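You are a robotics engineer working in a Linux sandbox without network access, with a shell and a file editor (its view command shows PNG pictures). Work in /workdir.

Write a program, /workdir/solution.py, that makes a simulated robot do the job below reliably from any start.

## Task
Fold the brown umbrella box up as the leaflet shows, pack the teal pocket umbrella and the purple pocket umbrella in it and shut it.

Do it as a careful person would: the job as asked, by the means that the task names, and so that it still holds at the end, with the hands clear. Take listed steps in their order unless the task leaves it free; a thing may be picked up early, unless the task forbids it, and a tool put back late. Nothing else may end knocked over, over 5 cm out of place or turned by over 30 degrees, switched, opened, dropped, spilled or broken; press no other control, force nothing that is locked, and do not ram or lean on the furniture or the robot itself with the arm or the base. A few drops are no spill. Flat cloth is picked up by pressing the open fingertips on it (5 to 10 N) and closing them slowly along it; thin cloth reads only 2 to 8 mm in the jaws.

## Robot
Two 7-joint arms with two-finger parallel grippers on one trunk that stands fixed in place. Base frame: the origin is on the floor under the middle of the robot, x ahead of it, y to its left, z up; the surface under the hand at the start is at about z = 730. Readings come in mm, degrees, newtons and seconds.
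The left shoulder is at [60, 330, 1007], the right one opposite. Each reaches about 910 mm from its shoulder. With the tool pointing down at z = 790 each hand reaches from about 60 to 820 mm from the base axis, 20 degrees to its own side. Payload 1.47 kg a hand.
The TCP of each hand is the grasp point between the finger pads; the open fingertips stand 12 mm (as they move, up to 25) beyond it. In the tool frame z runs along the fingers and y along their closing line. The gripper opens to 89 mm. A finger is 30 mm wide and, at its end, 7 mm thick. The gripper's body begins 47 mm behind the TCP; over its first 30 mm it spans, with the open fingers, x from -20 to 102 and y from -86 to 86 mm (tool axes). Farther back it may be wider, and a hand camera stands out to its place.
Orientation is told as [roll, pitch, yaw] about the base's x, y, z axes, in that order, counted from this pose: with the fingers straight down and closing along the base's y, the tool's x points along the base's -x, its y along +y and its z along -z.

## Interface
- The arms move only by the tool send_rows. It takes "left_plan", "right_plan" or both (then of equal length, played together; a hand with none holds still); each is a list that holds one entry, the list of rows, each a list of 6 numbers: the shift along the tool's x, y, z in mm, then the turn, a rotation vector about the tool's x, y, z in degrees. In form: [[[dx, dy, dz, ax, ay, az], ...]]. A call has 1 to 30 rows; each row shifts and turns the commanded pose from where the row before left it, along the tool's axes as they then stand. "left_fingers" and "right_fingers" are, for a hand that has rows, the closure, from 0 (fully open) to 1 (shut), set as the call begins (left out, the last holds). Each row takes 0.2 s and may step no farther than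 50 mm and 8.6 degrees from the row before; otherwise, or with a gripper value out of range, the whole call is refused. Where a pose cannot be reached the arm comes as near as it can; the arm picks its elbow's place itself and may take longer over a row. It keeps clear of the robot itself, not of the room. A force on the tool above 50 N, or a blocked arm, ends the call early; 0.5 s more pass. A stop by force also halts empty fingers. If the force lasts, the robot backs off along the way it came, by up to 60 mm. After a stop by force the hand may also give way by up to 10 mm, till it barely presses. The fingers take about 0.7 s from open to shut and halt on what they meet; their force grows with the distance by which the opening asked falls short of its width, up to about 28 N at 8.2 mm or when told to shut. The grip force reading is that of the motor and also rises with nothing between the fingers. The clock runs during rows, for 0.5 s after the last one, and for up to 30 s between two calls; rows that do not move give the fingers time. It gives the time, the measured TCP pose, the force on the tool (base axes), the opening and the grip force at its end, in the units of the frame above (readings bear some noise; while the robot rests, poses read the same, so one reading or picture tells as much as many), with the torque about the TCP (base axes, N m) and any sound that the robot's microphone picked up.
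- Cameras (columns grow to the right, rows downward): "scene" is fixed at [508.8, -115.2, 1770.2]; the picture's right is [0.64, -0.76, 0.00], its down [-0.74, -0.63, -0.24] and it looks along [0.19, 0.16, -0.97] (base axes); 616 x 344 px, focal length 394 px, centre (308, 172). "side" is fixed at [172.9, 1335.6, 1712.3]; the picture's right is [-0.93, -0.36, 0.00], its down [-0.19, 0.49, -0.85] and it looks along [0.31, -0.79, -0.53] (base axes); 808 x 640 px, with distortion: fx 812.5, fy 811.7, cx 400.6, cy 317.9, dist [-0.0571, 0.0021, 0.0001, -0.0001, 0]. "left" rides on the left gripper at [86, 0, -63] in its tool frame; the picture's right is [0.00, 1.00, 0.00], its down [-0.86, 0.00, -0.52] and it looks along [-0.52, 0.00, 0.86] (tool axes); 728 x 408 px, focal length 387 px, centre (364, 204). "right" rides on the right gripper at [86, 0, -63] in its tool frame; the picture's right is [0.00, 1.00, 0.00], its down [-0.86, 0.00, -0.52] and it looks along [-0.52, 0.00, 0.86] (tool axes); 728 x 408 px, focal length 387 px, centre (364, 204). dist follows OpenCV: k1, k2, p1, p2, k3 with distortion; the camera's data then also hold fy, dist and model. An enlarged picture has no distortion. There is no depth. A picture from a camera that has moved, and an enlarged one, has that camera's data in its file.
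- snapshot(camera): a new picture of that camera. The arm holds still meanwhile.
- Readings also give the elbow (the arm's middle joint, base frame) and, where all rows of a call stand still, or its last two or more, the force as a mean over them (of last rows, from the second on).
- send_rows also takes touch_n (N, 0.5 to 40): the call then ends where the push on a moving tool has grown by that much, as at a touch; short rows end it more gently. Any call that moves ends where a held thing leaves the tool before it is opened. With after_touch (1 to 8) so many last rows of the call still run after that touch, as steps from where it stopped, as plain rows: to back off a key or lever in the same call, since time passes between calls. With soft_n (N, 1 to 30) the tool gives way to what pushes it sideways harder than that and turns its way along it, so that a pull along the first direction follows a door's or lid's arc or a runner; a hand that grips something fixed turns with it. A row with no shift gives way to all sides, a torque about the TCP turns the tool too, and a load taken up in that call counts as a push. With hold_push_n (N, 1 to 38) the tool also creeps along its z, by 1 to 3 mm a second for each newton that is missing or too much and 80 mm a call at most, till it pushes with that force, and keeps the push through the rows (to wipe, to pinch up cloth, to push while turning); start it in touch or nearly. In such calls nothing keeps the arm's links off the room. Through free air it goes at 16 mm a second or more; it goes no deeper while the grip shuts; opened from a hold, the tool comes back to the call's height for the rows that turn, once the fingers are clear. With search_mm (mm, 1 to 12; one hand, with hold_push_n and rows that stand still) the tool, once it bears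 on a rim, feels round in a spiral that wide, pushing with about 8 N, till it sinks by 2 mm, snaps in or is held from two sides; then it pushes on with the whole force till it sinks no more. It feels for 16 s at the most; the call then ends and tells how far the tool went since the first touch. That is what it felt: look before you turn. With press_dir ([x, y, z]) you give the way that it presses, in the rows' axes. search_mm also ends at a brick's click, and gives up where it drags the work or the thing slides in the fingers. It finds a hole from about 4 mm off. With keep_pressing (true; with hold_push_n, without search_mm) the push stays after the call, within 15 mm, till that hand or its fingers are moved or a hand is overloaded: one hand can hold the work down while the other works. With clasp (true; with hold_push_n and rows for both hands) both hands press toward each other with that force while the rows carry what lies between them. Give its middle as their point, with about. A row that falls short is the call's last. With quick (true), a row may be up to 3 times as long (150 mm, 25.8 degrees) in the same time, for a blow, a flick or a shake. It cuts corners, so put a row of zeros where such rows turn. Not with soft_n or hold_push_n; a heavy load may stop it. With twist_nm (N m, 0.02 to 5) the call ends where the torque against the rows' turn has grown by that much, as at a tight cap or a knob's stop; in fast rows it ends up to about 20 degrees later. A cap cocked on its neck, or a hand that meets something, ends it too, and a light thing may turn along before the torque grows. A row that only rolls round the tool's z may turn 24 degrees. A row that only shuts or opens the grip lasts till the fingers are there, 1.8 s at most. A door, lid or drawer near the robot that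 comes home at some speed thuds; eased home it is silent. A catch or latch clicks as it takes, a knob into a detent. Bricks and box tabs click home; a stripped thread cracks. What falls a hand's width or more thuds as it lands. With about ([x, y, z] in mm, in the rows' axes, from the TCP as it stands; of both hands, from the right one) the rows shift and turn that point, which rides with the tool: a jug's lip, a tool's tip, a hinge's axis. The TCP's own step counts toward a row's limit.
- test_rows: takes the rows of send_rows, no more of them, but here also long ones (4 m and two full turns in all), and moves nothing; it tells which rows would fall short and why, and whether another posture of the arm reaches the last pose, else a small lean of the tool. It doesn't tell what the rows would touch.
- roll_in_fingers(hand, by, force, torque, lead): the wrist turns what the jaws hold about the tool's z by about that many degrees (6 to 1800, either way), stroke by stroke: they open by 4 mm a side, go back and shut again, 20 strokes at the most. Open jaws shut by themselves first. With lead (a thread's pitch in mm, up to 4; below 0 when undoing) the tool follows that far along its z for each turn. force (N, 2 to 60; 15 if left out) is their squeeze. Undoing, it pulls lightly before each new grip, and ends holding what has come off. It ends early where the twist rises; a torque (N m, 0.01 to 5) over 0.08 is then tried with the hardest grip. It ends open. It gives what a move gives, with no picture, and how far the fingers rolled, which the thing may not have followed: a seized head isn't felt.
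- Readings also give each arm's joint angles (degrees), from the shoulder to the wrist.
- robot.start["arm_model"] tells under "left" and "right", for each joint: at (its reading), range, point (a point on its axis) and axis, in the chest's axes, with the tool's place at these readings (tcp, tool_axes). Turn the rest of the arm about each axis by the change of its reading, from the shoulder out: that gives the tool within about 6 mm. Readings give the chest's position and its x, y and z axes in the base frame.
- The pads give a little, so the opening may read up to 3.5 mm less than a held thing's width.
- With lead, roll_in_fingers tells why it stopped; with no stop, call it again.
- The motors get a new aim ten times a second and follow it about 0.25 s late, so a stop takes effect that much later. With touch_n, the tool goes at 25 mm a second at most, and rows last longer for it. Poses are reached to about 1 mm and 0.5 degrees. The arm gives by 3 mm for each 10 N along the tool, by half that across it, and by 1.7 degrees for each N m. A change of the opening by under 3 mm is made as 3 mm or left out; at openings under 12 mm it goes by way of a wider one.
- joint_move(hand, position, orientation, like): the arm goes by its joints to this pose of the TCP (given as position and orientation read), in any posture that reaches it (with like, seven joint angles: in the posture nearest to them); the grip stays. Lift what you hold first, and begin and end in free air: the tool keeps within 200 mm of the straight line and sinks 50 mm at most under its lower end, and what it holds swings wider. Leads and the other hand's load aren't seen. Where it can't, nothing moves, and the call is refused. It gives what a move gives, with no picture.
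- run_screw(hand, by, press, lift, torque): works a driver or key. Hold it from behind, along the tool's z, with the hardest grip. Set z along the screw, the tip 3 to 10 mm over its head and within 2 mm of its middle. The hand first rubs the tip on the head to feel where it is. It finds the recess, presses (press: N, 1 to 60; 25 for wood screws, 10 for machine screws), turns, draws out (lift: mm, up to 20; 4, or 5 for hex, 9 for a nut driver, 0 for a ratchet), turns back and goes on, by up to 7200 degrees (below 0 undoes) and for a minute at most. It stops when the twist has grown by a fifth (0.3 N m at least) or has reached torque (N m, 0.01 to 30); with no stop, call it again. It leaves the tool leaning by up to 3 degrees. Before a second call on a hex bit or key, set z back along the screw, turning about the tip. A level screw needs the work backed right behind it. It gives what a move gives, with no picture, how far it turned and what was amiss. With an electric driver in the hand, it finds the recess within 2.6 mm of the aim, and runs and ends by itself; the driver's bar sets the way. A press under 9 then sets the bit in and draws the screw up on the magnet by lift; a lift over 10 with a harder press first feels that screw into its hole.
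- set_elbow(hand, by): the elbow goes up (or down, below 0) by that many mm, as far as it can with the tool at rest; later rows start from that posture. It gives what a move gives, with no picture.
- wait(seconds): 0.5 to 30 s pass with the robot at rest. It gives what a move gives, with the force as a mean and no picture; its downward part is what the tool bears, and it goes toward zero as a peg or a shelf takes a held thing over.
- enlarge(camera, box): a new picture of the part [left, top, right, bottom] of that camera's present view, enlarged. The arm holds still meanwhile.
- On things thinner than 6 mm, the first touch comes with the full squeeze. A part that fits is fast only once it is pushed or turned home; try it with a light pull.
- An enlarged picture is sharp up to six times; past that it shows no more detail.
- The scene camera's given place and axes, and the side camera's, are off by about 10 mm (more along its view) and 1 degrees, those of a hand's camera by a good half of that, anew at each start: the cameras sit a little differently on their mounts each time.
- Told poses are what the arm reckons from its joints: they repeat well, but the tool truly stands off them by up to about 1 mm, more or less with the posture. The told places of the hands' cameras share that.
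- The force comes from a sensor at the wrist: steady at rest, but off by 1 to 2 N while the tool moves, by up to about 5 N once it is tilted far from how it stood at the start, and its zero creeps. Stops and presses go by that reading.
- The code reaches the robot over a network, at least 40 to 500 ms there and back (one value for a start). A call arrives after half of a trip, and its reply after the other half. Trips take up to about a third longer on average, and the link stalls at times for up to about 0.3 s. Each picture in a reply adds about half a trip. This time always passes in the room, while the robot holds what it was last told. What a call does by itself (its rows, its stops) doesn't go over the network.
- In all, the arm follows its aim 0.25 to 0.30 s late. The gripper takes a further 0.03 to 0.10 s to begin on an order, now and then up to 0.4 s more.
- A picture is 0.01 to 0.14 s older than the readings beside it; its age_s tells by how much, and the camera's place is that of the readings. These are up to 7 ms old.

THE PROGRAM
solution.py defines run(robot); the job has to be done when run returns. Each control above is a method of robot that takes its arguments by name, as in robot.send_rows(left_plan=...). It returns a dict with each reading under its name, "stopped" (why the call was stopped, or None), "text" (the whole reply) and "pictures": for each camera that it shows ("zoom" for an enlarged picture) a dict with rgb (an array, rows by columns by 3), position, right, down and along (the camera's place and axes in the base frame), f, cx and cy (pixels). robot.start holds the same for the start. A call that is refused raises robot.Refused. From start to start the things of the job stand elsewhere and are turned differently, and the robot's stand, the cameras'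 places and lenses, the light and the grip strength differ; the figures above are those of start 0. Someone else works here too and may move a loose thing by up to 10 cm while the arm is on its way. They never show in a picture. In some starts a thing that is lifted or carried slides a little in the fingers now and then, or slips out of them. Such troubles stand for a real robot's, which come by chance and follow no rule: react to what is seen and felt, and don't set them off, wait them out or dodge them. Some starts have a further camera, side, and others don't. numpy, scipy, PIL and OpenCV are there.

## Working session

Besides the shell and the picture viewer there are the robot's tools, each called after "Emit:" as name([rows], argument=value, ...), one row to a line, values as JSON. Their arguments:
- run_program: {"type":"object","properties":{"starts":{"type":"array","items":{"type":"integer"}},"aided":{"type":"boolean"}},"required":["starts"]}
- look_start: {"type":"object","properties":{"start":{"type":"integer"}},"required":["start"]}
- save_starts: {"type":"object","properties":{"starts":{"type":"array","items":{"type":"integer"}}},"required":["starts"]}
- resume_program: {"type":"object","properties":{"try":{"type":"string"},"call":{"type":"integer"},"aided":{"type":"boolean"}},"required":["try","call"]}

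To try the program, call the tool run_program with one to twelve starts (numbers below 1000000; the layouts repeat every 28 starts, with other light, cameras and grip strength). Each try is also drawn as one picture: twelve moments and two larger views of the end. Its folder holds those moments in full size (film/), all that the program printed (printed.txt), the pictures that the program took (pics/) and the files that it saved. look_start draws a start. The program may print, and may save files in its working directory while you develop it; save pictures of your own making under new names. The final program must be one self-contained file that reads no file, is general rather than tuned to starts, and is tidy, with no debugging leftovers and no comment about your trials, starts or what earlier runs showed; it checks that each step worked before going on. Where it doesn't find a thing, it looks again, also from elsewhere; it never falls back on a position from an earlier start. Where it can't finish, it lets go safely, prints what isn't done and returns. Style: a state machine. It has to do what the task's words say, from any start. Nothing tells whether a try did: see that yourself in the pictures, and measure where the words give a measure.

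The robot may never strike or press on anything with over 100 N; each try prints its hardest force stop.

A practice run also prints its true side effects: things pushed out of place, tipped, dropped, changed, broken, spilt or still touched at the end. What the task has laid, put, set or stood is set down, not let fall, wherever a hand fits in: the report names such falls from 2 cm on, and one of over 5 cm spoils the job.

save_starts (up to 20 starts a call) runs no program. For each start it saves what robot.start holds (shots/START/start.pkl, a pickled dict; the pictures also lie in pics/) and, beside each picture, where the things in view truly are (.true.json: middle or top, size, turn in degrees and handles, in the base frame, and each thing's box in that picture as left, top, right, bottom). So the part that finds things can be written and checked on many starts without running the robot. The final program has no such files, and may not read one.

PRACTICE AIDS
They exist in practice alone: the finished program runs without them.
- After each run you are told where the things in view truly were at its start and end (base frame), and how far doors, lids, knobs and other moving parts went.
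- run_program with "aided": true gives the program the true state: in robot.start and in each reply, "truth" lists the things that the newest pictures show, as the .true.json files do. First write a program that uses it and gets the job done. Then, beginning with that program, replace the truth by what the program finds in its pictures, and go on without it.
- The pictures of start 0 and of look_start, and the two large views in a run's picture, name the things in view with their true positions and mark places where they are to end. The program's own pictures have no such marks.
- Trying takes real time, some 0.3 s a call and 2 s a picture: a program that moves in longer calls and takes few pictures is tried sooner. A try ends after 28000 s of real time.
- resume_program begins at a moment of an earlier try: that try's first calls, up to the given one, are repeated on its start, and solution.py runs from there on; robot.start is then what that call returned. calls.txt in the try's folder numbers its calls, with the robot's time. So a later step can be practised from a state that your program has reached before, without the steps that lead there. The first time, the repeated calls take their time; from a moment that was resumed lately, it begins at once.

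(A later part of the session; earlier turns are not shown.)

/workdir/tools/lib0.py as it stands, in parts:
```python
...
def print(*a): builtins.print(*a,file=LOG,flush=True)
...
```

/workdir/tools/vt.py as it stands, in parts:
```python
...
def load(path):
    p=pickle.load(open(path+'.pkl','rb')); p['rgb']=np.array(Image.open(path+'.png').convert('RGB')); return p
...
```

```bash
cd /workdir; cat src/c_vision.py
```

```text
# ---------------------------------------------------------------- seeing

# Colours as (log red/green, log green/blue); the things' are counted from the table's.
TABLE_COLOUR = np.array([-0.12, 0.11])
COLOURS = {'card': (0.27, 0.18), 'teal': (-0.48, -0.12), 'purple': (0.38, -0.56)}


class View:
    """A picture, its camera and how much each pixel looks like the table or a thing."""

    def __init__(self, picture, mount):
        self.f = picture['f']
        self.centre = np.array([picture['cx'], picture['cy']]) - 0.5
        self.position = np.array(picture['position'], float)
        self.axes = Rotation.from_matrix(np.array([picture[k] for k in ('right', 'down', 'along')]).T).as_matrix()
        self.mount = mount
        smooth = cv2.GaussianBlur(picture['rgb'].astype(np.float32), (0, 0), 0.9) + 4
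        self.grey = smooth.mean(axis=2)
        self.size = np.array(self.grey.shape[::-1])
        colour = np.log(smooth[..., :2] / smooth[..., 1:])
        table = TABLE_COLOUR
        for width in (0.13, 0.08, 0.05):
            near = (np.linalg.norm(colour - table, axis=2) < width) & (self.grey > 70)
            if near.mean() > 0.01:
                table = np.median(colour[near], axis=0)
        self.colour = (colour - table).astype(np.float32)
        bright = np.percentile(self.grey[near], 80) if near.any() else 150
        self.table = (np.linalg.norm(self.colour, axis=2) < 0.085) & (self.grey > 0.36 * bright)
        self.card = self.mask('card')
        self.evidence = np.where(self.card, 1, np.where(self.table, -1, -0.15)).astype(np.float32)

    def likeness(self, thing):
        """0 on the table, about 1 on the thing."""
        colour = np.array(COLOURS[thing], np.float32)
        return self.colour @ colour / (colour @ colour)

    def mask(self, thing):
        colour = np.array(COLOURS[thing], np.float32)
        along = self.likeness(thing)
        across = np.abs(self.colour @ colour[::-1].dot(np.diag([1, -1])) / (colour @ colour))
        return (along > 0.6) & (along < 2.6) & (across < 0.4 * along) & (self.grey > 22)

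    def camera(self, mount=None):
        """The true place and axes. A mount is the camera's shift and turn on the hand, then the arm's on the table."""
        mount = self.mount if mount is None else mount
        position = self.position + self.axes @ mount[:3] + (*mount[6:8], 0)
        return position, turned([*mount[8:], 0]) @ self.axes @ turned(mount[3:6])

    def pixels(self, points, mount=None):
        position, axes = self.camera(mount)
        local = (points - position) @ axes
        depth = np.where(local[..., 2:] > 10, local[..., 2:], np.nan)
        return self.centre + self.f * local[..., :2] / depth

    def on_plane(self, pixels, z):
        position, axes = self.camera()
        rays = np.c_[(pixels - self.centre) / self.f, np.ones(len(pixels))] @ axes.T
        return position + rays * (z - position[2]) / rays[:, 2:]

    def inside(self, pixels, margin=0):
        return ((pixels >= margin) & (pixels <= self.size - 1 - margin)).all(axis=-1)

    def sample(self, image, pixels):
        pixels = np.nan_to_num(pixels, nan=-9.0)
        return map_coordinates(image.astype(np.float32), [pixels[..., 1], pixels[..., 0]], order=1, cval=0)

    def drawn(self, solids):
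        """The pixels that convex solids, given by their corners' pixels, cover."""
        image = np.zeros(self.grey.shape, np.uint8)
        for corners in solids:
            if np.isfinite(corners).all():
                cv2.fillConvexPoly(image, cv2.convexHull(np.round(corners * 8).astype(np.int32)), 1, shift=3)
        return image


def outline(view, solids):
    """Points on the silhouette, each a share of the way between two corners, with the outward normal."""
    first, second, share, normals, offset = [], [], [], [], 0
    for corners in solids:
        if np.isfinite(corners).all():
            hull = cv2.convexHull(corners.astype(np.float32), returnPoints=False)[:, 0]
            for i, j in zip(hull, np.roll(hull, -1)):
                step = corners[j] - corners[i]
                count = int(min(np.linalg.norm(step), 3000) / 6)
                if count:
                    first += [offset + i] * count
                    second += [offset + j] * count
                    share += list((np.arange(count) + 0.5) / count)
                    normals += [np.array([step[1], -step[0]]) / np.linalg.norm(step)] * count
        offset += len(corners)
    first, second = np.array(first, int), np.array(second, int)
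    share, normals = np.array(share).reshape(-1, 1), np.array(normals).reshape(-1, 2)
    corners = np.vstack(solids)
    points = corners[first] * (1 - share) + corners[second] * share
    covered = view.drawn(solids)
    keep = view.inside(points, 6)
    for distance in (2.5, 6):
        keep &= view.sample(covered, points + distance * normals) < 0.1
    return first[keep], second[keep], share[keep], normals[keep], points[keep]


def nearest_edges(view, points, normals, reach):
    """How far along each normal the card gives way to the table (nan where it doesn't),
    and whether the picture there tells either way."""
    steps = np.arange(-reach - 4, reach + 5)
    lines = points[:, None] + steps[None, :, None] * normals[:, None]
    level = view.sample(view.likeness('card'), lines) - 0.5
    body, table = view.sample(view.card, lines) > 0.5, view.sample(view.table, lines) > 0.5
    before, after = level[:, 4:-4], level[:, 5:-3]
    edge = (before > 0) & (after <= 0) & (body[:, 1:-7] | body[:, 2:-6]) & table[:, 8:]
    offsets = np.where(edge, steps[4:-4] + before / np.maximum(before - after, 1e-6), np.inf)
    offsets = offsets[np.arange(len(points)), np.abs(offsets).argmin(axis=1)]
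    telling = table[:, reach] | (body[:, reach + 8] & body[:, reach]) | (np.abs(offsets) < 3)
    return np.where(np.isfinite(offsets), offsets, np.nan), telling


def fit(views, project, start, spread, reaches=(24, 16, 10, 6, 4)):
    """Move a model's parameters till its silhouette lies on the card's.

    project(parameters, view) gives the pixels of the solids' corners. Returns the parameters, their
    uncertainty, and for each view the share of its outline that agrees.
    """
    start, spread = np.array(start, float), np.array(spread, float)
    x = start.copy()
    for reach in reaches:
        slopes, misses, agreement = [], [], []
        for view in views:
            solids = project(x, view)
            first, second, share, normals, points = outline(view, solids)
            offsets, telling = nearest_edges(view, points, normals, reach)
            agreement.append((np.abs(offsets) < 2.5).sum() / max(telling.sum(), 20))
            shifts = [np.vstack(project(x + change, view)) - np.vstack(solids) for change in np.eye(len(x)) * 0.01]
            slope = np.array([((d[first] * (1 - share) + d[second] * share) * normals).sum(axis=1) for d in shifts]).T / 0.01
            found = np.isfinite(offsets) & np.isfinite(slope).all(axis=1)
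            slopes.append(slope[found])
            misses.append(offsets[found])
        slope, miss = np.vstack(slopes), np.concatenate(misses)
        step = np.zeros(len(x))
        for width in (reach, reach / 2, reach / 4, reach / 5):
            weight = 0.2 / (1 + ((miss - slope @ step) / width) ** 2) ** 2
            information = slope.T @ (slope * weight[:, None]) + np.diag(spread ** -2)
            step = np.linalg.solve(information, slope.T @ (miss * weight) + (start - x) / spread ** 2)
        x += step
    return x, np.sqrt(np.diag(np.linalg.inv(information))), np.array(agreement)


def search_box(views, folds, around, span, turn):
    """The place near a given one where most of the model lies on card and least of it on the table."""
    cell, storey, size = 5, 15, 62
    steps = span // cell
    axis = np.arange(-steps - size, steps + size + 1) * cell
    points = box_points(folds)
    layers = np.round(np.maximum(points[:, 2], 0) / storey).astype(int)
    grid = np.stack(np.meshgrid(axis, axis, np.arange(layers.max() + 1) * storey, indexing='ij'), -1) + around[:3]
    evidence = sum(view.sample(view.evidence, view.pixels(grid)) for view in views)
    windows = sliding_window_view(evidence, (2 * steps + 1,) * 2, axis=(0, 1))
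    found = []
    for yaw in around[3] + np.arange(-turn, turn + 1, 3):
        i, j, _ = np.round(points @ about_z(yaw).T / cell).astype(int).T + size
        score = windows[i, j, layers].sum(axis=0)
        shift = (np.array(np.unravel_index(score.argmax(), score.shape)) - steps) * cell
        found.append((score.max(), *(around[:2] + shift), around[2], yaw))
    return np.array(max(found)[1:])


def fit_box(views, place, folds, loose):
    """The box's place and folds, and whether the pictures bear them out."""
    def project(x, view):
        solids = box_solids({**folds, **dict(zip(loose, x[3:]))})
        return [view.pixels(placed(solid, [x[0], x[1], place[2], x[2]])) for solid in solids]

    start = [*place[[0, 1, 3]], *(folds[name] for name in loose)]
    x, doubt, agreement = fit(views, project, start, [15, 15, 5] + [8] * len(loose))
    sure = agreement.min() > 0.7 and (doubt[:3] < (1.5, 1.5, 0.8)).all()
    return np.array([x[0], x[1], place[2], x[2]]), {**folds, **dict(zip(loose, x[3:]))}, sure


def better_folds(views, place, folds, rivals):
    """The rival set of folds whose silhouette fits clearly better than the given one, if there is one."""
    def score(change):
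        solids = placed(np.vstack(box_solids({**folds, **change})), place)
        return sum((view.drawn(np.split(view.pixels(solids), SPLITS)) * view.evidence).sum() for view in views)

    best = max(rivals, key=score, default={})
    return best if score(best) > score({}) + 500 else None


def calibrate(views, place):
    """The flat blank's place and how each hand's camera truly sits, from views by hand."""
    solids = box_solids({})
    offset = {id(view): 4 + 10 * k for k, hand in enumerate(HANDS) for view in views[hand]}

    def project(x, view):
        mount = x[offset[id(view)]:][:10]
        return [view.pixels(placed(solid, x[:4]), mount) for solid in solids]

    spread = [20, 20, 1, 5] + [5, 5, 9, 0.7, 0.7, 0.7, 0.7, 0.7, 0.2, 0.2] * 2
    x, _, agreement = fit(views['left'] + views['right'], project, [*place, *np.zeros(20)], spread,
                          (36, 30, 24, 18, 12, 12, 8, 8, 6, 4, 4))
    return x[:4], {'left': x[4:14], 'right': x[14:]}, agreement.min() > 0.6 and agreement.mean() > 0.85


def find_table_edge(views, z):
    """The table's near edge as (x where y = 0, direction of its inward normal), or None."""
    rims = []
    for view in views:
        table = cv2.morphologyEx(view.table.astype(np.uint8), cv2.MORPH_OPEN, np.ones((9, 9), np.uint8))
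        for contour in cv2.findContours(table, cv2.RETR_EXTERNAL, cv2.CHAIN_APPROX_NONE)[0]:
            pixels = contour[:, 0].astype(float)
            if cv2.contourArea(contour) > 4000:
                rims.append(view.on_plane(pixels[view.inside(pixels, 3)], z)[:, :2])
    rim = np.vstack(rims + [np.zeros((0, 2))])
    rim = rim[(np.abs(rim[:, 1]) < 500) & (rim[:, 0] > 100) & (rim[:, 0] < 700)]
    found = [(0, 0, 0)]
    for angle in np.arange(-20, 20.1, 0.5):
        counts, borders = np.histogram(rim @ heading(angle), np.arange(100, 600, 2))
        counts = np.convolve(counts, [1, 1, 1], 'same') - 0.5 * np.cumsum(np.r_[np.zeros(5), counts[:-5]])
        found.append((counts.max(), (borders[counts.argmax()] + 1) / heading(angle)[0], angle))
    count, x, angle = max(found)
    return np.array([x, angle]) if count > 150 else None


def find_umbrella(view, colour, floor):
    """An umbrella lying at the height floor, as (x, y, floor, direction of its handle), or None.

    Its sleeve gives the middle line; the band and the dark handle along that line give the rest.
    """
    mask = cv2.morphologyEx(view.mask(colour).astype(np.uint8), cv2.MORPH_OPEN, np.ones((5, 5), np.uint8))
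    count, labels, stats, _ = cv2.connectedComponentsWithStats(mask)
    pieces = []
    for label in 1 + np.argsort(-stats[1:, cv2.CC_STAT_AREA])[:4]:
        if stats[label, cv2.CC_STAT_AREA] > 60:
            pixels = cv2.convexHull(np.argwhere(labels == label)[:, ::-1].astype(np.float32))[:, 0]
            pieces.append(np.float32(view.on_plane(pixels, floor + 14)[:, :2]))
    along = np.arange(-130, 130.1, 0.5)
    sleeve = np.select([along < -62, along < -18, along < -2, along < 55.5, along < 78], [0, 1, -1, 1, -1])[60:-60]
    handle = np.select([along < -90, along < 58, along < 78], [-0.2, 0, 1])[60:-60]
    bare = np.where(view.table | view.card, -1, 1)
    found = [(0, None)]
    for pair in combinations(pieces, 2):
        centre, sizes, angle = cv2.minAreaRect(np.vstack(pair))
        if not (36 < min(sizes) < 58 and 100 < max(sizes) < 175):
            continue
        middles = [np.array(cv2.minAreaRect(piece)[0]) for piece in pair]
        angle += 90 * (sizes[1] > sizes[0])
        if np.abs((middles[0] - middles[1]) @ heading(angle + 90)) > 12:
            continue
        for yaw in (angle, angle + 180):
            place = np.array([*centre, floor, yaw])
            line = view.pixels(placed([(s, 0, 27.5) for s in along], place))
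            seen = (np.clip(view.sample(view.likeness(colour), line), 0.2, 0.8) - 0.5) / 0.3 * view.inside(line)
            score = (np.correlate(seen, sleeve, 'valid') + np.correlate(view.sample(bare, line), handle, 'valid')) / 340
            place[:2] += heading(yaw) * (score.argmax() - 60) * 0.5
            found.append((score.max(), place))
    score, place = max(found, key=lambda entry: entry[0])
    return place if score > 0.6 else None
```

```bash
cd /workdir; cat dev/build.py; cat dev/x_variants.py; cat tools/st.py; ls dev tools runs | head -120
```

```text
"""build.py final | dev | resume RUN STATE[:k]"""
import sys,os,pickle,base64,re
src=''.join(open('/workdir/src/'+f).read() for f in sorted(os.listdir('/workdir/src')) if f.endswith('.py'))
compile(src,'solution.py','exec')
if sys.argv[1]!='final':
    resume=None
    if sys.argv[1]=='resume':
        S=pickle.load(open(f'/workdir/runs/{sys.argv[2]}/states.pkl','rb')); name,_,k=sys.argv[3].partition(':')
        n=[n for n in sorted(S) if pickle.loads(S[n])[0]==name][int(k or 0)]; resume=(n,base64.b64encode(S[n]).decode()); print('resume at call',n)
    states=sorted(set(re.findall(r"return '(\w+)'",open('/workdir/src/f_states.py').read()))|set('survey inspect look_round clear_way bring side ears front lock wing flap back_wall pack shut'.split())|set(os.environ.get('STATES','').split()))
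    extra=open(os.environ['EXTRA']).read() if os.environ.get('EXTRA') else ''
    src+=f'\n_EXTRA = {extra!r}\n_RESUME = {resume!r}\n_STATES = {states!r}\n_TRACED = {os.environ.get("TRACED","").split()!r}\n'+open('/workdir/dev/wrap.py').read()
compile(src,'solution.py','exec'); open('/workdir/solution.py','w').write(src)
_V={607:(135,150),583:(130,150),475:(125,150),572:(118,150),598:(135,135),566:(130,125),514:(142,115),522:(130,135)}
globals()['WING_OVER'],globals()['FLAP_OVER']=_V[int(P.T['box']['centre'][0])]
def _once(f):
    def g(self):
        if getattr(self,'did_shut',0): self.arms.wait(10); raise SystemExit
        self.did_shut=1; return f(self)
    return g
Job.shut=_once(Job.shut)
"""st.py RUN pattern keys : running truth state at lines matching the pattern"""
import sys,re
keys=sys.argv[3].split(); S={}
for l in open(f'/workdir/runs/{sys.argv[1]}/log.txt'):
    if l.startswith('   #'): S.update(re.findall(r'(\w+)=(\S+)',l))
    if re.search(sys.argv[2],l): print(sys.argv[1][4:],l.strip()[:int(sys.argv[4]) if len(sys.argv)>4 else 24],'|',' '.join(f'{k}={S.get(k,0)}' for k in keys))
dev:
build.py
fake.py
wrap.py
x_variants.py

runs:
003_start3
004_start3
005_start7
006_start7
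007_start7
008_start7
009_start7
010_start6
010_start7
011_start6
012_start6
013_start6
014_start6
015_start6
016_start6
016_start7
017_start6
018_start6
019_start6
020_start0
020_start6
021_start0
021_start6
022_start6
023_start6
024_start6
025_start6
026_start6
027_start6
028_start6
029_start6
030_start6
031_start0
031_start11
031_start14
031_start21
031_start3
031_start6
032_start0
032_start11
032_start17
032_start21
032_start3
032_start5
032_start6
032_start9
033_start0
033_start11
033_start17
033_start21
033_start3
033_start5
033_start6
033_start9

tools:
chroma.py
exp_shut.py
geo.py
grid.py
kin.py
lay.py
lib0.py
rect.py
sheet.py
st.py
steps.py
sum.py
t1.py
vt.py
```

```bash
cd /workdir; cat dev/wrap.py; cat tools/kin.py; ls runs/033_start9 runs/033_start9/film; tail -60 runs/033_start9/log.txt
```

```text
# ================= development wrapper (never part of the final program)
import pickle as _pk, base64 as _b64, traceback as _tb, time as _time
np.set_printoptions(suppress=True, precision=1, linewidth=220)
_LOG = open('log.txt', 'w')
def _log(*a): print(*a, file=_LOG, flush=True)
def _f(a, n=1): return ','.join('%.*f' % (n, x) for x in np.ravel(a))
def _short(k): return {'lid': 'lid'}.get(k) or ''.join(w[0] for w in k.split()) + ('g' if 'wing' in k else '')
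class _Proxy:
    def __init__(s, robot):
        s.r = robot; s.start = robot.start; s.Refused = robot.Refused; s.n = 0; s.job = None; s.T = {}; s.old = {}; s.t = 0; s.depth = 0; s.pics = []
        s.take(robot.start)
    def take(s, r):
        t = r.get('truth')
        for x in (t['things'] if isinstance(t, dict) else t or []):
            s.T[x['name'].replace('brown umbrella box', '').replace(' pocket umbrella', '').replace('lid ', '').strip() or 'box'] = x
    def changes(s):
        N = {_short(k): int(round(v['now'])) for k, v in sorted(s.T.items()) if 'now' in v}
        for k in ('box', 'teal', 'purple'):
            if k in s.T: t = s.T[k]; N[k] = '%d,%d,%d/%d/%d' % (*t['centre'], wrapped(t['yaw'] + 90), t['tilt'])
        o = ' '.join('%s=%s' % (k, v) for k, v in N.items() if s.old.get(k, 0) != v); s.old = N
        return o
    def err(s, place, name='box'):
        if name not in s.T or place is None: return ''
        t = s.T[name]
        return 'err %s/%.1f' % (_f(about_z(-place[3])[:2, :2] @ (place[:2] - t['centre'][:2])), wrapped(place[3] - t['yaw'] - 90))
    def call(s, name, **kw):
        r = getattr(s.r, name)(**kw); s.n += 1; s.take(r); s.t = r.get('time', s.t); j = s.job
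        if name == 'snapshot':
            s.pics.append(dict(n=s.n, camera=kw['camera'], picture={k: v for k, v in r['pictures'][kw['camera']].items() if k != 'rgb'}, truth=dict(s.T), state=s.state,
                               box=j.box.copy(), folds=dict(j.folds), mount=j.mounts[kw['camera']].copy(), stack=list(s.stack)))
            cv2.imwrite('p%03d_%s.png' % (s.n, kw['camera']), r['pictures'][kw['camera']]['rgb'][..., ::-1]); _pk.dump(s.pics, open('pics.pkl', 'wb'))
            _log('   #%d pic %s %s' % (s.n, kw['camera'], s.changes()))
            return r
        o = '   #%d t%.0f' % (s.n, s.t); keep = j.arms.reading; j.arms.reading = r
        for h in HANDS:
            if h + '_plan' in kw or name == 'wait' and np.linalg.norm(j.arms.force(h)) > 1.5:
                o += ' %s %s F%s g%.0f' % (h[0].upper(), _f(j.where(h, (0, 0, tip_length(j.arms.gap(h))))), _f(about_z(-j.box[3]) @ j.arms.force(h)), j.arms.gap(h)) + ('/%.0fN' % r[h + '_finger_force'] if 'lock_front' in s.stack else '')
        j.arms.reading = keep
        if r.get('stopped'): o += ' STOP ' + ('touch' if 'as much' in r['stopped'] else 'left' if 'held thing' in r['stopped'] else r['stopped'][:90])
        o += ''.join(' [%s: %s]' % (k[:24], str(v)[:110]) for k, v in r.items() if 'heard' in k or 'out of reach' in k)
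        _log(o, s.changes())
        return r
    def __getattr__(s, name): return lambda **kw: s.call(name, **kw)
def _trace(cls, name, P, after=None):
    f = getattr(cls, name)
    def g(self, *a, **k):
        _log('%s(%s)' % (name, ' '.join(x if isinstance(x, str) else _f(x, 0) for x in a if isinstance(x, (str, int, float, np.ndarray)))))
        P.stack.append(name)
        try: out = f(self, *a, **k)
        except Trouble as e:
            if not getattr(e, 'told', 0): _log('TROUBLE in', name, e); e.told = 1
            raise
        finally: P.stack.pop()
        if after: _log('   ->', after(self, out, *a))
        return out
    setattr(cls, name, g)
def run(robot):
    P = _Proxy(robot); P.stack = []; P.state = ''; job = P.job = Job(P); saved = {}
    for name in ('find_box', 'check_box', 'hold', 'hold_side', 'let_go', 'slide', 'fold_ear', 'true_up_side', 'roll_front', 'lock_front', 'lift_lid', 'grasp', 'set_down', 'carry', 'fold_up', 'get_clear', *_TRACED):
        if hasattr(Job, name): _trace(Job, name, P)
    _trace(Job, 'find_umbrella', P, lambda s, o, c: '%s %s' % (o, P.err(o, c)))
    fb = fit_box
    def fb2(views, place, folds, loose):
        p, f, sure = fb(views, place, folds, loose)
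        _log('   fit', _f(p), P.err(p), 'sure' if sure else 'UNSURE', _FITINFO[0], ' '.join('%s=%.0f' % (_short(k), v) + ('(%+.0f)' % (v - P.T[k]['now']) if k in P.T else '') for k, v in f.items() if k in loose))
        return p, f, sure
    ft = fit; _FITINFO = ['']
    def ft2(*a):
        x, d, g = ft(*a); _FITINFO[0] = 'sd %s ag %s' % (_f(d[:3]), _f(g, 2))
        if len(a) > 4: _log('   calib', _f(x), P.err(x[:4]), _FITINFO[0])
        return x, d, g
    globals().update(fit_box=fb2, fit=ft2)
    def state_wrapper(name):
        f = getattr(Job, name)
        def g(self):
            P.state = name; _log('==== %s call %d t%.0f cpu%.0f' % (name, P.n, P.t, _time.process_time()), self.part if name != 'inspect' else 'J %s | %s' % tuple(_f(self.arms.reading[h + '_joint angles'], 0) for h in HANDS))
            d = {k: v for k, v in vars(self).items() if k not in ('robot', 'arms')}
            saved[P.n] = _pk.dumps((name, d, self.arms.aim)); _pk.dump(saved, open('states.pkl', 'wb'))
            return f(self)
        setattr(Job, name, g)
    for name in _STATES:
        if hasattr(Job, name): state_wrapper(name)
    state = 'survey'
    if _RESUME:
        P.n = _RESUME[0]; state, d, aim = _pk.loads(_b64.b64decode(_RESUME[1])); vars(job).update(d); job.arms.aim = aim or job.arms.aim
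    if _EXTRA: exec(_EXTRA, globals(), dict(P=P, job=job))
    try: job.work(state)
    except SystemExit: pass
    except Exception: _log(_tb.format_exc()); print(_tb.format_exc()[-600:])
    P.old = {}; P.call('snapshot', camera='scene'); _log('END t%.0f' % P.t)
class Arm:
    def __init__(s,m,chest):
        s.q0=np.radians(m['at']); s.lim=np.radians(m['range']); s.pt=np.array(m['point'])+chest; s.ax=np.array(m['axis']); s.ax/=np.linalg.norm(s.ax,axis=1)[:,None]
        s.tcp=np.array(m['tcp'])+chest; s.Rt=Rot.from_matrix(np.array(m['tool_axes']).T).as_matrix()
    def fk(s,q):
        R=np.eye(3); t=np.zeros(3); P=[];A=[]
        Rs=Rot.from_rotvec(s.ax*(q-s.q0)[:,None]).as_matrix()
        for i in range(7):
            P.append(R@s.pt[i]+t); A.append(R@s.ax[i])
            t=R@(s.pt[i]-Rs[i]@s.pt[i])+t; R=R@Rs[i]
        return R@s.tcp+t,R@s.Rt,np.array(P),np.array(A)
    def ik(s,p,R,q,it=60,pull=None):
        q=q.copy()
        for k in range(it):
            x,Q,P,A=s.fk(q)
            e=np.r_[(p-x)/300,Rot.from_matrix(R@Q.T).as_rotvec()]
            if np.linalg.norm(e)<1e-4 and (pull is None or k>20): break
            J=np.vstack([np.cross(A,x-P).T/300,A.T])
            Ji=J.T@np.linalg.inv(J@J.T+1e-4*np.eye(6))
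            d=Ji@e
            if pull is not None and k<20: d+=(np.eye(7)-Ji@J)@(pull-q)*0.3
            d*=min(1,0.3/np.abs(d).max())
            q=np.clip(q+d,s.lim[:,0],s.lim[:,1])
        return q,np.linalg.norm(e)*300
runs/033_start9:
calls.txt
film
film.png
log.txt
p002_left.png
p003_right.png
p005_left.png
p006_right.png
p008_left.png
p009_right.png
p011_left.png
p012_right.png
p014_left.png
p015_right.png
p020_left.png
p034_left.png
p035_right.png
p043_left.png
p044_right.png
p049_right.png
p063_left.png
p064_right.png
p069_left.png
p083_left.png
p084_right.png
p089_right.png
p103_left.png
p104_right.png
p111_left.png
p122_left.png
p123_right.png
p130_left.png
p148_left.png
p149_right.png
p154_left.png
p168_left.png
p169_right.png
p174_right.png
p188_left.png
p190_right.png
p192_left.png
p193_right.png
p201_left.png
p202_right.png
p208_right.png
p222_left.png
p223_right.png
p228_right.png
p234_left.png
p236_right.png
p238_left.png
p239_right.png
p244_right.png
p251_left.png
p253_right.png
p255_left.png
p256_right.png
p262_right.png
p276_left.png
p277_right.png
p282_right.png
p298_left.png
p299_right.png
p301_right.png
p305_right.png
p307_right.png
p316_left.png
p318_left.png
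p319_right.png
p321_left.png
p325_left.png
p327_left.png
p336_left.png
p338_left.png
p339_right.png
p351_left.png
p352_right.png
p353_scene.png
pics
pics.pkl
printed.txt
solution.py
states.pkl

runs/033_start9/film:
00_0s.png
01_25s.png
02_67s.png
03_94s.png
04_121s.png
05_163s.png
06_235s.png
07_293s.png
08_363s.png
09_450s.png
10_619s.png
11_669s.png
==== inspect call 316 t611 cpu20 J 28,7,7,115,-1,58,36 | 91,-40,-63,134,-38,71,137
find_box()
   #317 t615 L -100.8,0.3,177.4 F-0.2,-0.1,0.1 g89 R 216.8,0.8,206.8 F-0.2,0.4,-0.3 g89 
   #318 pic left 
   #319 pic right 
   fit 420.3,83.5,730.1,-88.8 err -0.5,0.4/0.2 sure sd 0.3,0.3,0.2 ag 1.00,0.98 bw=42(-2) lid=7(+3) f=69(+1) lbe=89(+4) lwg=84(+1) rbe=89(+3) rwg=84(+1)
==== pack call 319 t615 cpu20 teal
grasp(teal)
find_umbrella(teal)
   #320 t619 L -172.3,169.3,187.8 F-0.4,-0.3,0.1 g89 R 216.9,1.0,206.7 F0.1,0.3,-0.3 g89 
   #321 pic left 
   -> [544.8 258.7 730.1 327.7] err 0.0,-0.4/-0.3
   #322 t622 L -173.3,127.7,59.6 F-0.2,0.0,0.1 g70 
   #323 t624 L -173.5,127.9,14.6 F-0.3,-0.2,0.2 g70 
   #324 t626 L -173.4,127.8,10.0 F-0.3,-0.0,0.4 g46 
   #325 pic left 
carry(420,99,753,0,0,181)
   #326 t629 L -17.0,-0.6,72.1 F0.0,0.3,-1.2 g46 R 245.1,0.2,206.7 F-0.1,0.6,-0.1 g89 teal=420,100,806/1/0
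   #327 pic left 
   #328 t630 L -16.9,0.1,66.5 F-0.3,0.0,-1.3 g46 teal=421,100,801/1/0
   #329 t632 L -16.7,-0.1,29.9 F-0.4,-0.1,-1.6 g46 teal=421,100,764/1/0
   #330 t633 L -22.7,-0.2,30.4 F1.0,-0.1,-0.8 g46 box=420,84,731/-89/0 teal=420,106,764/1/0 purple=421,43,747/1/0
set_down(420,106,753,0,0,181)
   #331 t635 L -23.4,0.3,13.2 F-0.2,-0.2,0.5 g46 STOP touch box=420,86,731/-89/0 teal=421,107,747/1/0 purple=421,45,747/1/0
   #332 t636 L -23.2,0.3,13.6 F0.5,0.1,-0.2 g50 bw=43 box=420,87,731/-89/0 teal=421,108,747/1/0 purple=421,46,747/1/0
   #333 t638 L -23.3,0.5,59.2 F-0.2,-0.2,0.0 g51 bw=41 box=420,91,731/-89/0 teal=420,110,747/1/0 purple=420,56,747/0/0
   #334 t639 L -24.2,0.3,188.8 F-0.3,0.0,0.0 g51 
find_umbrella(teal)
   #335 t640 L -22.5,41.1,187.6 F-0.4,-0.1,0.2 g89 R 237.2,-0.5,207.0 F-0.5,0.5,-0.6 g89 
   #336 pic left 
   -> [418.5 109.9 730.1   1.4] err -1.5,-0.1/0.4
==== inspect call 336 t640 cpu21 J 26,0,3,123,0,57,29 | 101,-33,-66,130,-32,68,141
find_box()
   #337 t644 L -101.3,0.3,176.9 F-0.1,0.0,-0.1 g89 R 214.6,-0.4,206.9 F-0.6,0.1,-0.5 g89 
   #338 pic left 
   #339 pic right 
   fit 419.9,91.5,730.1,-89.2 err -0.5,-0.1/-0.2 sure sd 0.3,0.3,0.2 ag 1.00,1.00 bw=40(-0) lid=4(+0) f=70(+2) lbe=89(+4) lwg=84(+2) rbe=89(+4) rwg=84(+1)
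==== shut call 339 t644 cpu21 None
   #340 t647 L -83.9,0.3,53.9 F-0.2,0.0,0.3 g0 R 241.1,-1.0,69.8 F-0.8,0.0,-0.3 g0 
   #341 t648 L -83.8,0.1,27.6 F-0.4,-0.2,0.1 g0 
   #342 t653 R 35.6,-0.5,127.6 F1.1,0.1,0.3 g0 bw=91 lid=28 box=420,94,731/-89/0 teal=421,113,747/1/0 purple=420,58,747/1/0
   #343 t656 R -6.5,-0.6,81.8 F-0.4,0.0,1.4 g0 lwg=87 lid=67 rbe=90 rwg=87
   #344 t659 L -71.0,-0.6,52.4 F-4.7,0.8,0.0 g0 f=94 lid=65
   #345 t661 L -69.6,-0.3,49.6 F-4.5,-0.7,0.2 g0 R -10.9,0.6,65.4 F2.6,0.1,2.9 g0 bw=89 f=98 lid=79
   #346 t662 L -114.1,0.3,68.5 F-0.3,-0.2,0.1 g0 f=95
   #347 t664 R -11.6,-0.0,51.7 F0.0,0.1,0.4 g0 [right hand out of reach,: row 5 (row 5: joint 1, 7 at its end (1 is at the shoulder); short by 4.0 mm and 0.0 degrees)] bw=87 f=90 lid=89
get_clear()
let_go(left)
   #348 t665 L -114.6,0.1,98.5 F-0.1,-0.2,0.0 g0 
let_go(right)
   #349 t666 R -11.5,0.5,94.3 F-0.6,0.1,-0.3 g0 f=89
==== look_round call 349 t666 cpu21 None
==== inspect call 349 t666 cpu21 J 18,-8,-11,149,37,42,69 | 174,-57,-104,100,-58,73,174
find_box()
   #350 t668 L -99.5,0.9,176.9 F-0.3,-0.1,0.2 g89 R 214.3,1.1,207.8 F-0.3,0.0,0.1 g88 
   #351 pic left 
   #352 pic right 
   fit 420.3,93.7,730.1,-89.3 err 0.3,0.3/-0.3 sure sd 0.3,0.2,0.2 ag 1.00,1.00 bw=86(-1) lid=92(+3) f=70(-20) lbe=89(+4) lwg=84(-3) rbe=89(-1) rwg=84(-4)
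   #353 pic scene bw=87 f=89 fw=89 iw=92 lbe=85 lfe=90 ls=89 lwg=87 lid=89 rbe=90 rfe=90 rs=90 rwg=87 wt=87 box=420,94,731/-89/0 teal=421,113,747/1/0 purple=420,58,747/1/0
END t668
```

```bash
cd /workdir; for s in 0 3 5 6 9 11 17 21; do echo == $s; grep -n -i "joint\|J=" runs/033_start$s/log.txt | tail -22 | cut -c1-200 | awk 'NR%2==0'; done | head -120
```

```text
== 0
== 3
== 5
== 6
== 9
== 11
== 17
== 21
```

```bash
cd /workdir; for s in 9 0; do echo == $s; grep "==== " runs/033_start$s/log.txt | cut -c1-120 | awk '{ if ($2=="inspect") print; else printf "%s ", $2 }' ; done; python3 - <<'E'
import pickle,numpy as np
s=pickle.load(open('/workdir/shots/0/start.pkl','rb'))
for h in ('left','right'):
    m=s['arm_model'][h]; print(h); 
    for k,v in m.items(): print(' ',k,v)
E
```

```text
== 9
survey ==== inspect call 12 t14 cpu6 J 45,18,-22,110,8,54,110 | 81,31,-67,112,34,59,88
side ==== inspect call 32 t53 cpu7 J 38,28,-16,105,10,48,79 | 94,24,-64,131,62,35,101
bring ==== inspect call 41 t70 cpu7 J 38,1,-4,137,0,42,34 | 108,26,-91,123,30,61,118
side ==== inspect call 61 t107 cpu8 J 40,3,-5,141,36,29,94 | 114,13,-86,141,21,40,101
ears ==== inspect call 81 t154 cpu9 J 38,1,-8,141,0,38,120 | 138,-14,-104,142,9,24,113
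ears ==== inspect call 101 t202 cpu9 J 40,4,-3,140,36,28,97 | 105,4,-76,141,6,38,113
front ==== inspect call 120 t250 cpu10 J 43,5,-2,137,15,32,120 | 134,-25,-101,132,-34,48,54
lock ==== inspect call 146 t294 cpu11 J 41,-3,1,143,0,40,133 | 137,-26,-103,130,-34,50,55
wing ==== inspect call 166 t333 cpu12 J 28,28,-10,103,6,49,107 | 58,39,-42,99,56,56,78
wing look_round ==== inspect call 190 t379 cpu13 J 24,-4,2,130,1,54,117 | 102,-34,-88,119,-38,67,31
bring ==== inspect call 199 t397 cpu14 J 12,-2,15,141,1,41,28 | 101,-7,-72,128,-8,55,122
flap ==== inspect call 220 t435 cpu14 J 19,18,27,126,16,24,120 | 106,-10,-86,144,-17,38,123
back_wall look_round ==== inspect call 236 t461 cpu15 J 11,-13,11,139,3,54,111 | 104,-40,-87,117,-42,71,35
back_wall look_round ==== inspect call 253 t491 cpu17 J 15,-13,7,138,2,54,112 | 104,-38,-88,118,-40,70,33
flap ==== inspect call 274 t530 cpu18 J 27,17,18,126,22,25,116 | 106,-5,-85,143,-8,38,116
back_wall ==== inspect call 296 t579 cpu19 J 23,-1,2,146,46,32,77 | 107,-31,-70,128,-32,67,142
pack ==== inspect call 316 t611 cpu20 J 28,7,7,115,-1,58,36 | 91,-40,-63,134,-38,71,137
pack ==== inspect call 336 t640 cpu21 J 26,0,3,123,0,57,29 | 101,-33,-66,130,-32,68,141
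shut look_round ==== inspect call 349 t666 cpu21 J 18,-8,-11,149,37,42,69 | 174,-57,-104,100,-58,73,174
== 0
survey ==== inspect call 12 t17 cpu6 J 57,42,-49,87,34,66,91 | 69,65,-82,85,64,85,77
side ==== inspect call 32 t61 cpu6 J 74,34,-55,113,35,52,120 | 56,62,-64,76,71,87,50
bring ==== inspect call 41 t79 cpu7 J 63,16,-37,122,13,46,18 | 47,64,-70,52,58,91,59
side ==== inspect call 61 t121 cpu7 J 63,18,-38,124,47,41,82 | 96,60,-86,120,66,72,71
ears ==== inspect call 81 t173 cpu8 J 69,18,-46,125,19,43,100 | 97,52,-80,119,80,70,70
ears ==== inspect call 101 t225 cpu9 J 62,19,-34,124,46,40,84 | 97,57,-84,120,63,70,74
front ==== inspect call 120 t277 cpu10 J 69,19,-38,122,31,41,100 | 88,42,-70,113,47,60,-4
lock ==== inspect call 146 t327 cpu11 J 74,10,-42,130,10,43,115 | 86,42,-69,111,47,60,-3
wing ==== inspect call 166 t370 cpu12 J 37,49,-32,75,27,64,92 | 55,63,-60,72,74,76,80
wing look_round ==== inspect call 190 t419 cpu13 J 51,12,-32,113,7,58,105 | 52,40,-62,89,36,73,-15
bring ==== inspect call 199 t438 cpu13 J 51,12,-32,112,7,58,105 | 87,39,-76,120,46,59,-13
flap ==== inspect call 220 t482 cpu14 J 48,18,-28,122,12,43,101 | 90,54,-72,106,79,68,79
back_wall ==== inspect call 242 t535 cpu15 J 61,12,-37,108,8,63,111 | 81,41,-76,123,74,70,55
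pack ==== inspect call 262 t572 cpu16 J 50,4,-34,117,2,60,106 | 79,38,-68,95,37,72,4
pack ==== inspect call 282 t605 cpu17 J 57,9,-35,111,6,62,110 | 78,32,-68,103,32,68,-1
shut look_round ==== inspect call 291 t626 cpu18 J 61,38,-24,78,16,67,125 | 72,32,-74,124,64,67,51
left
  at [38.54, -17.06, -15.1, 126.7, -4.66, 69.77, -154.28]
  range [[-175.0, 175.0], [-116.0, 118.0], [-175.0, 175.0], [-3.0, 181.0], [-175.0, 175.0], [-95.0, 178.0], [-175.0, 175.0]]
  point [[60.0, 330.0, 0.0], [60.0, 330.0, 0.0], [-7.2, 383.6, 280.1], [39.2, 364.1, 295.0], [355.7, 218.8, 249.6], [355.7, 218.8, 249.6], [424.3, 185.8, 152.8]]
  axis [[0.0, 0.0, -1.0], [0.623, 0.7822, 0.0], [0.2295, -0.1828, -0.956], [0.4067, 0.9103, -0.0764], [-0.8461, 0.4069, 0.3442], [0.4334, 0.9012, -0.0002], [-0.0015, 0.0009, 1.0]]
  slides [False, False, False, False, False, False, False]
  tcp [424.5, 185.7, 3.0]
  tool_axes [[-1.0, -0.0007, -0.0015], [-0.0007, 1.0, -0.0009], [0.0015, -0.0009, -1.0]]
right
  at [83.27, -16.97, -50.78, 118.5, -13.73, 72.92, -142.06]
  range [[-175.0, 175.0], [-116.0, 118.0], [-175.0, 175.0], [-3.0, 181.0], [-175.0, 175.0], [-95.0, 178.0], [-175.0, 175.0]]
  point [[60.0, -330.0, 0.0], [60.0, -330.0, 0.0], [50.0, -414.9, 280.2], [94.1, -388.1, 289.9], [381.3, -188.2, 261.2], [381.3, -188.2, 261.2], [441.3, -141.6, 164.1]]
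  axis [[0.0, 0.0, 1.0], [-0.9931, 0.1171, 0.0], [-0.0342, -0.2898, 0.9565], [-0.5412, 0.8099, 0.2261], [0.7547, 0.5864, -0.2942], [-0.6138, 0.7895, -0.0008], [0.0002, -0.0009, -1.0]]
  slides [False, False, False, False, False, False, False]
  tcp [441.4, -141.7, 14.3]
  tool_axes [[-1.0, 0.0014, -0.0002], [0.0014, 1.0, -0.0009], [0.0002, -0.0009, -1.0]]
```

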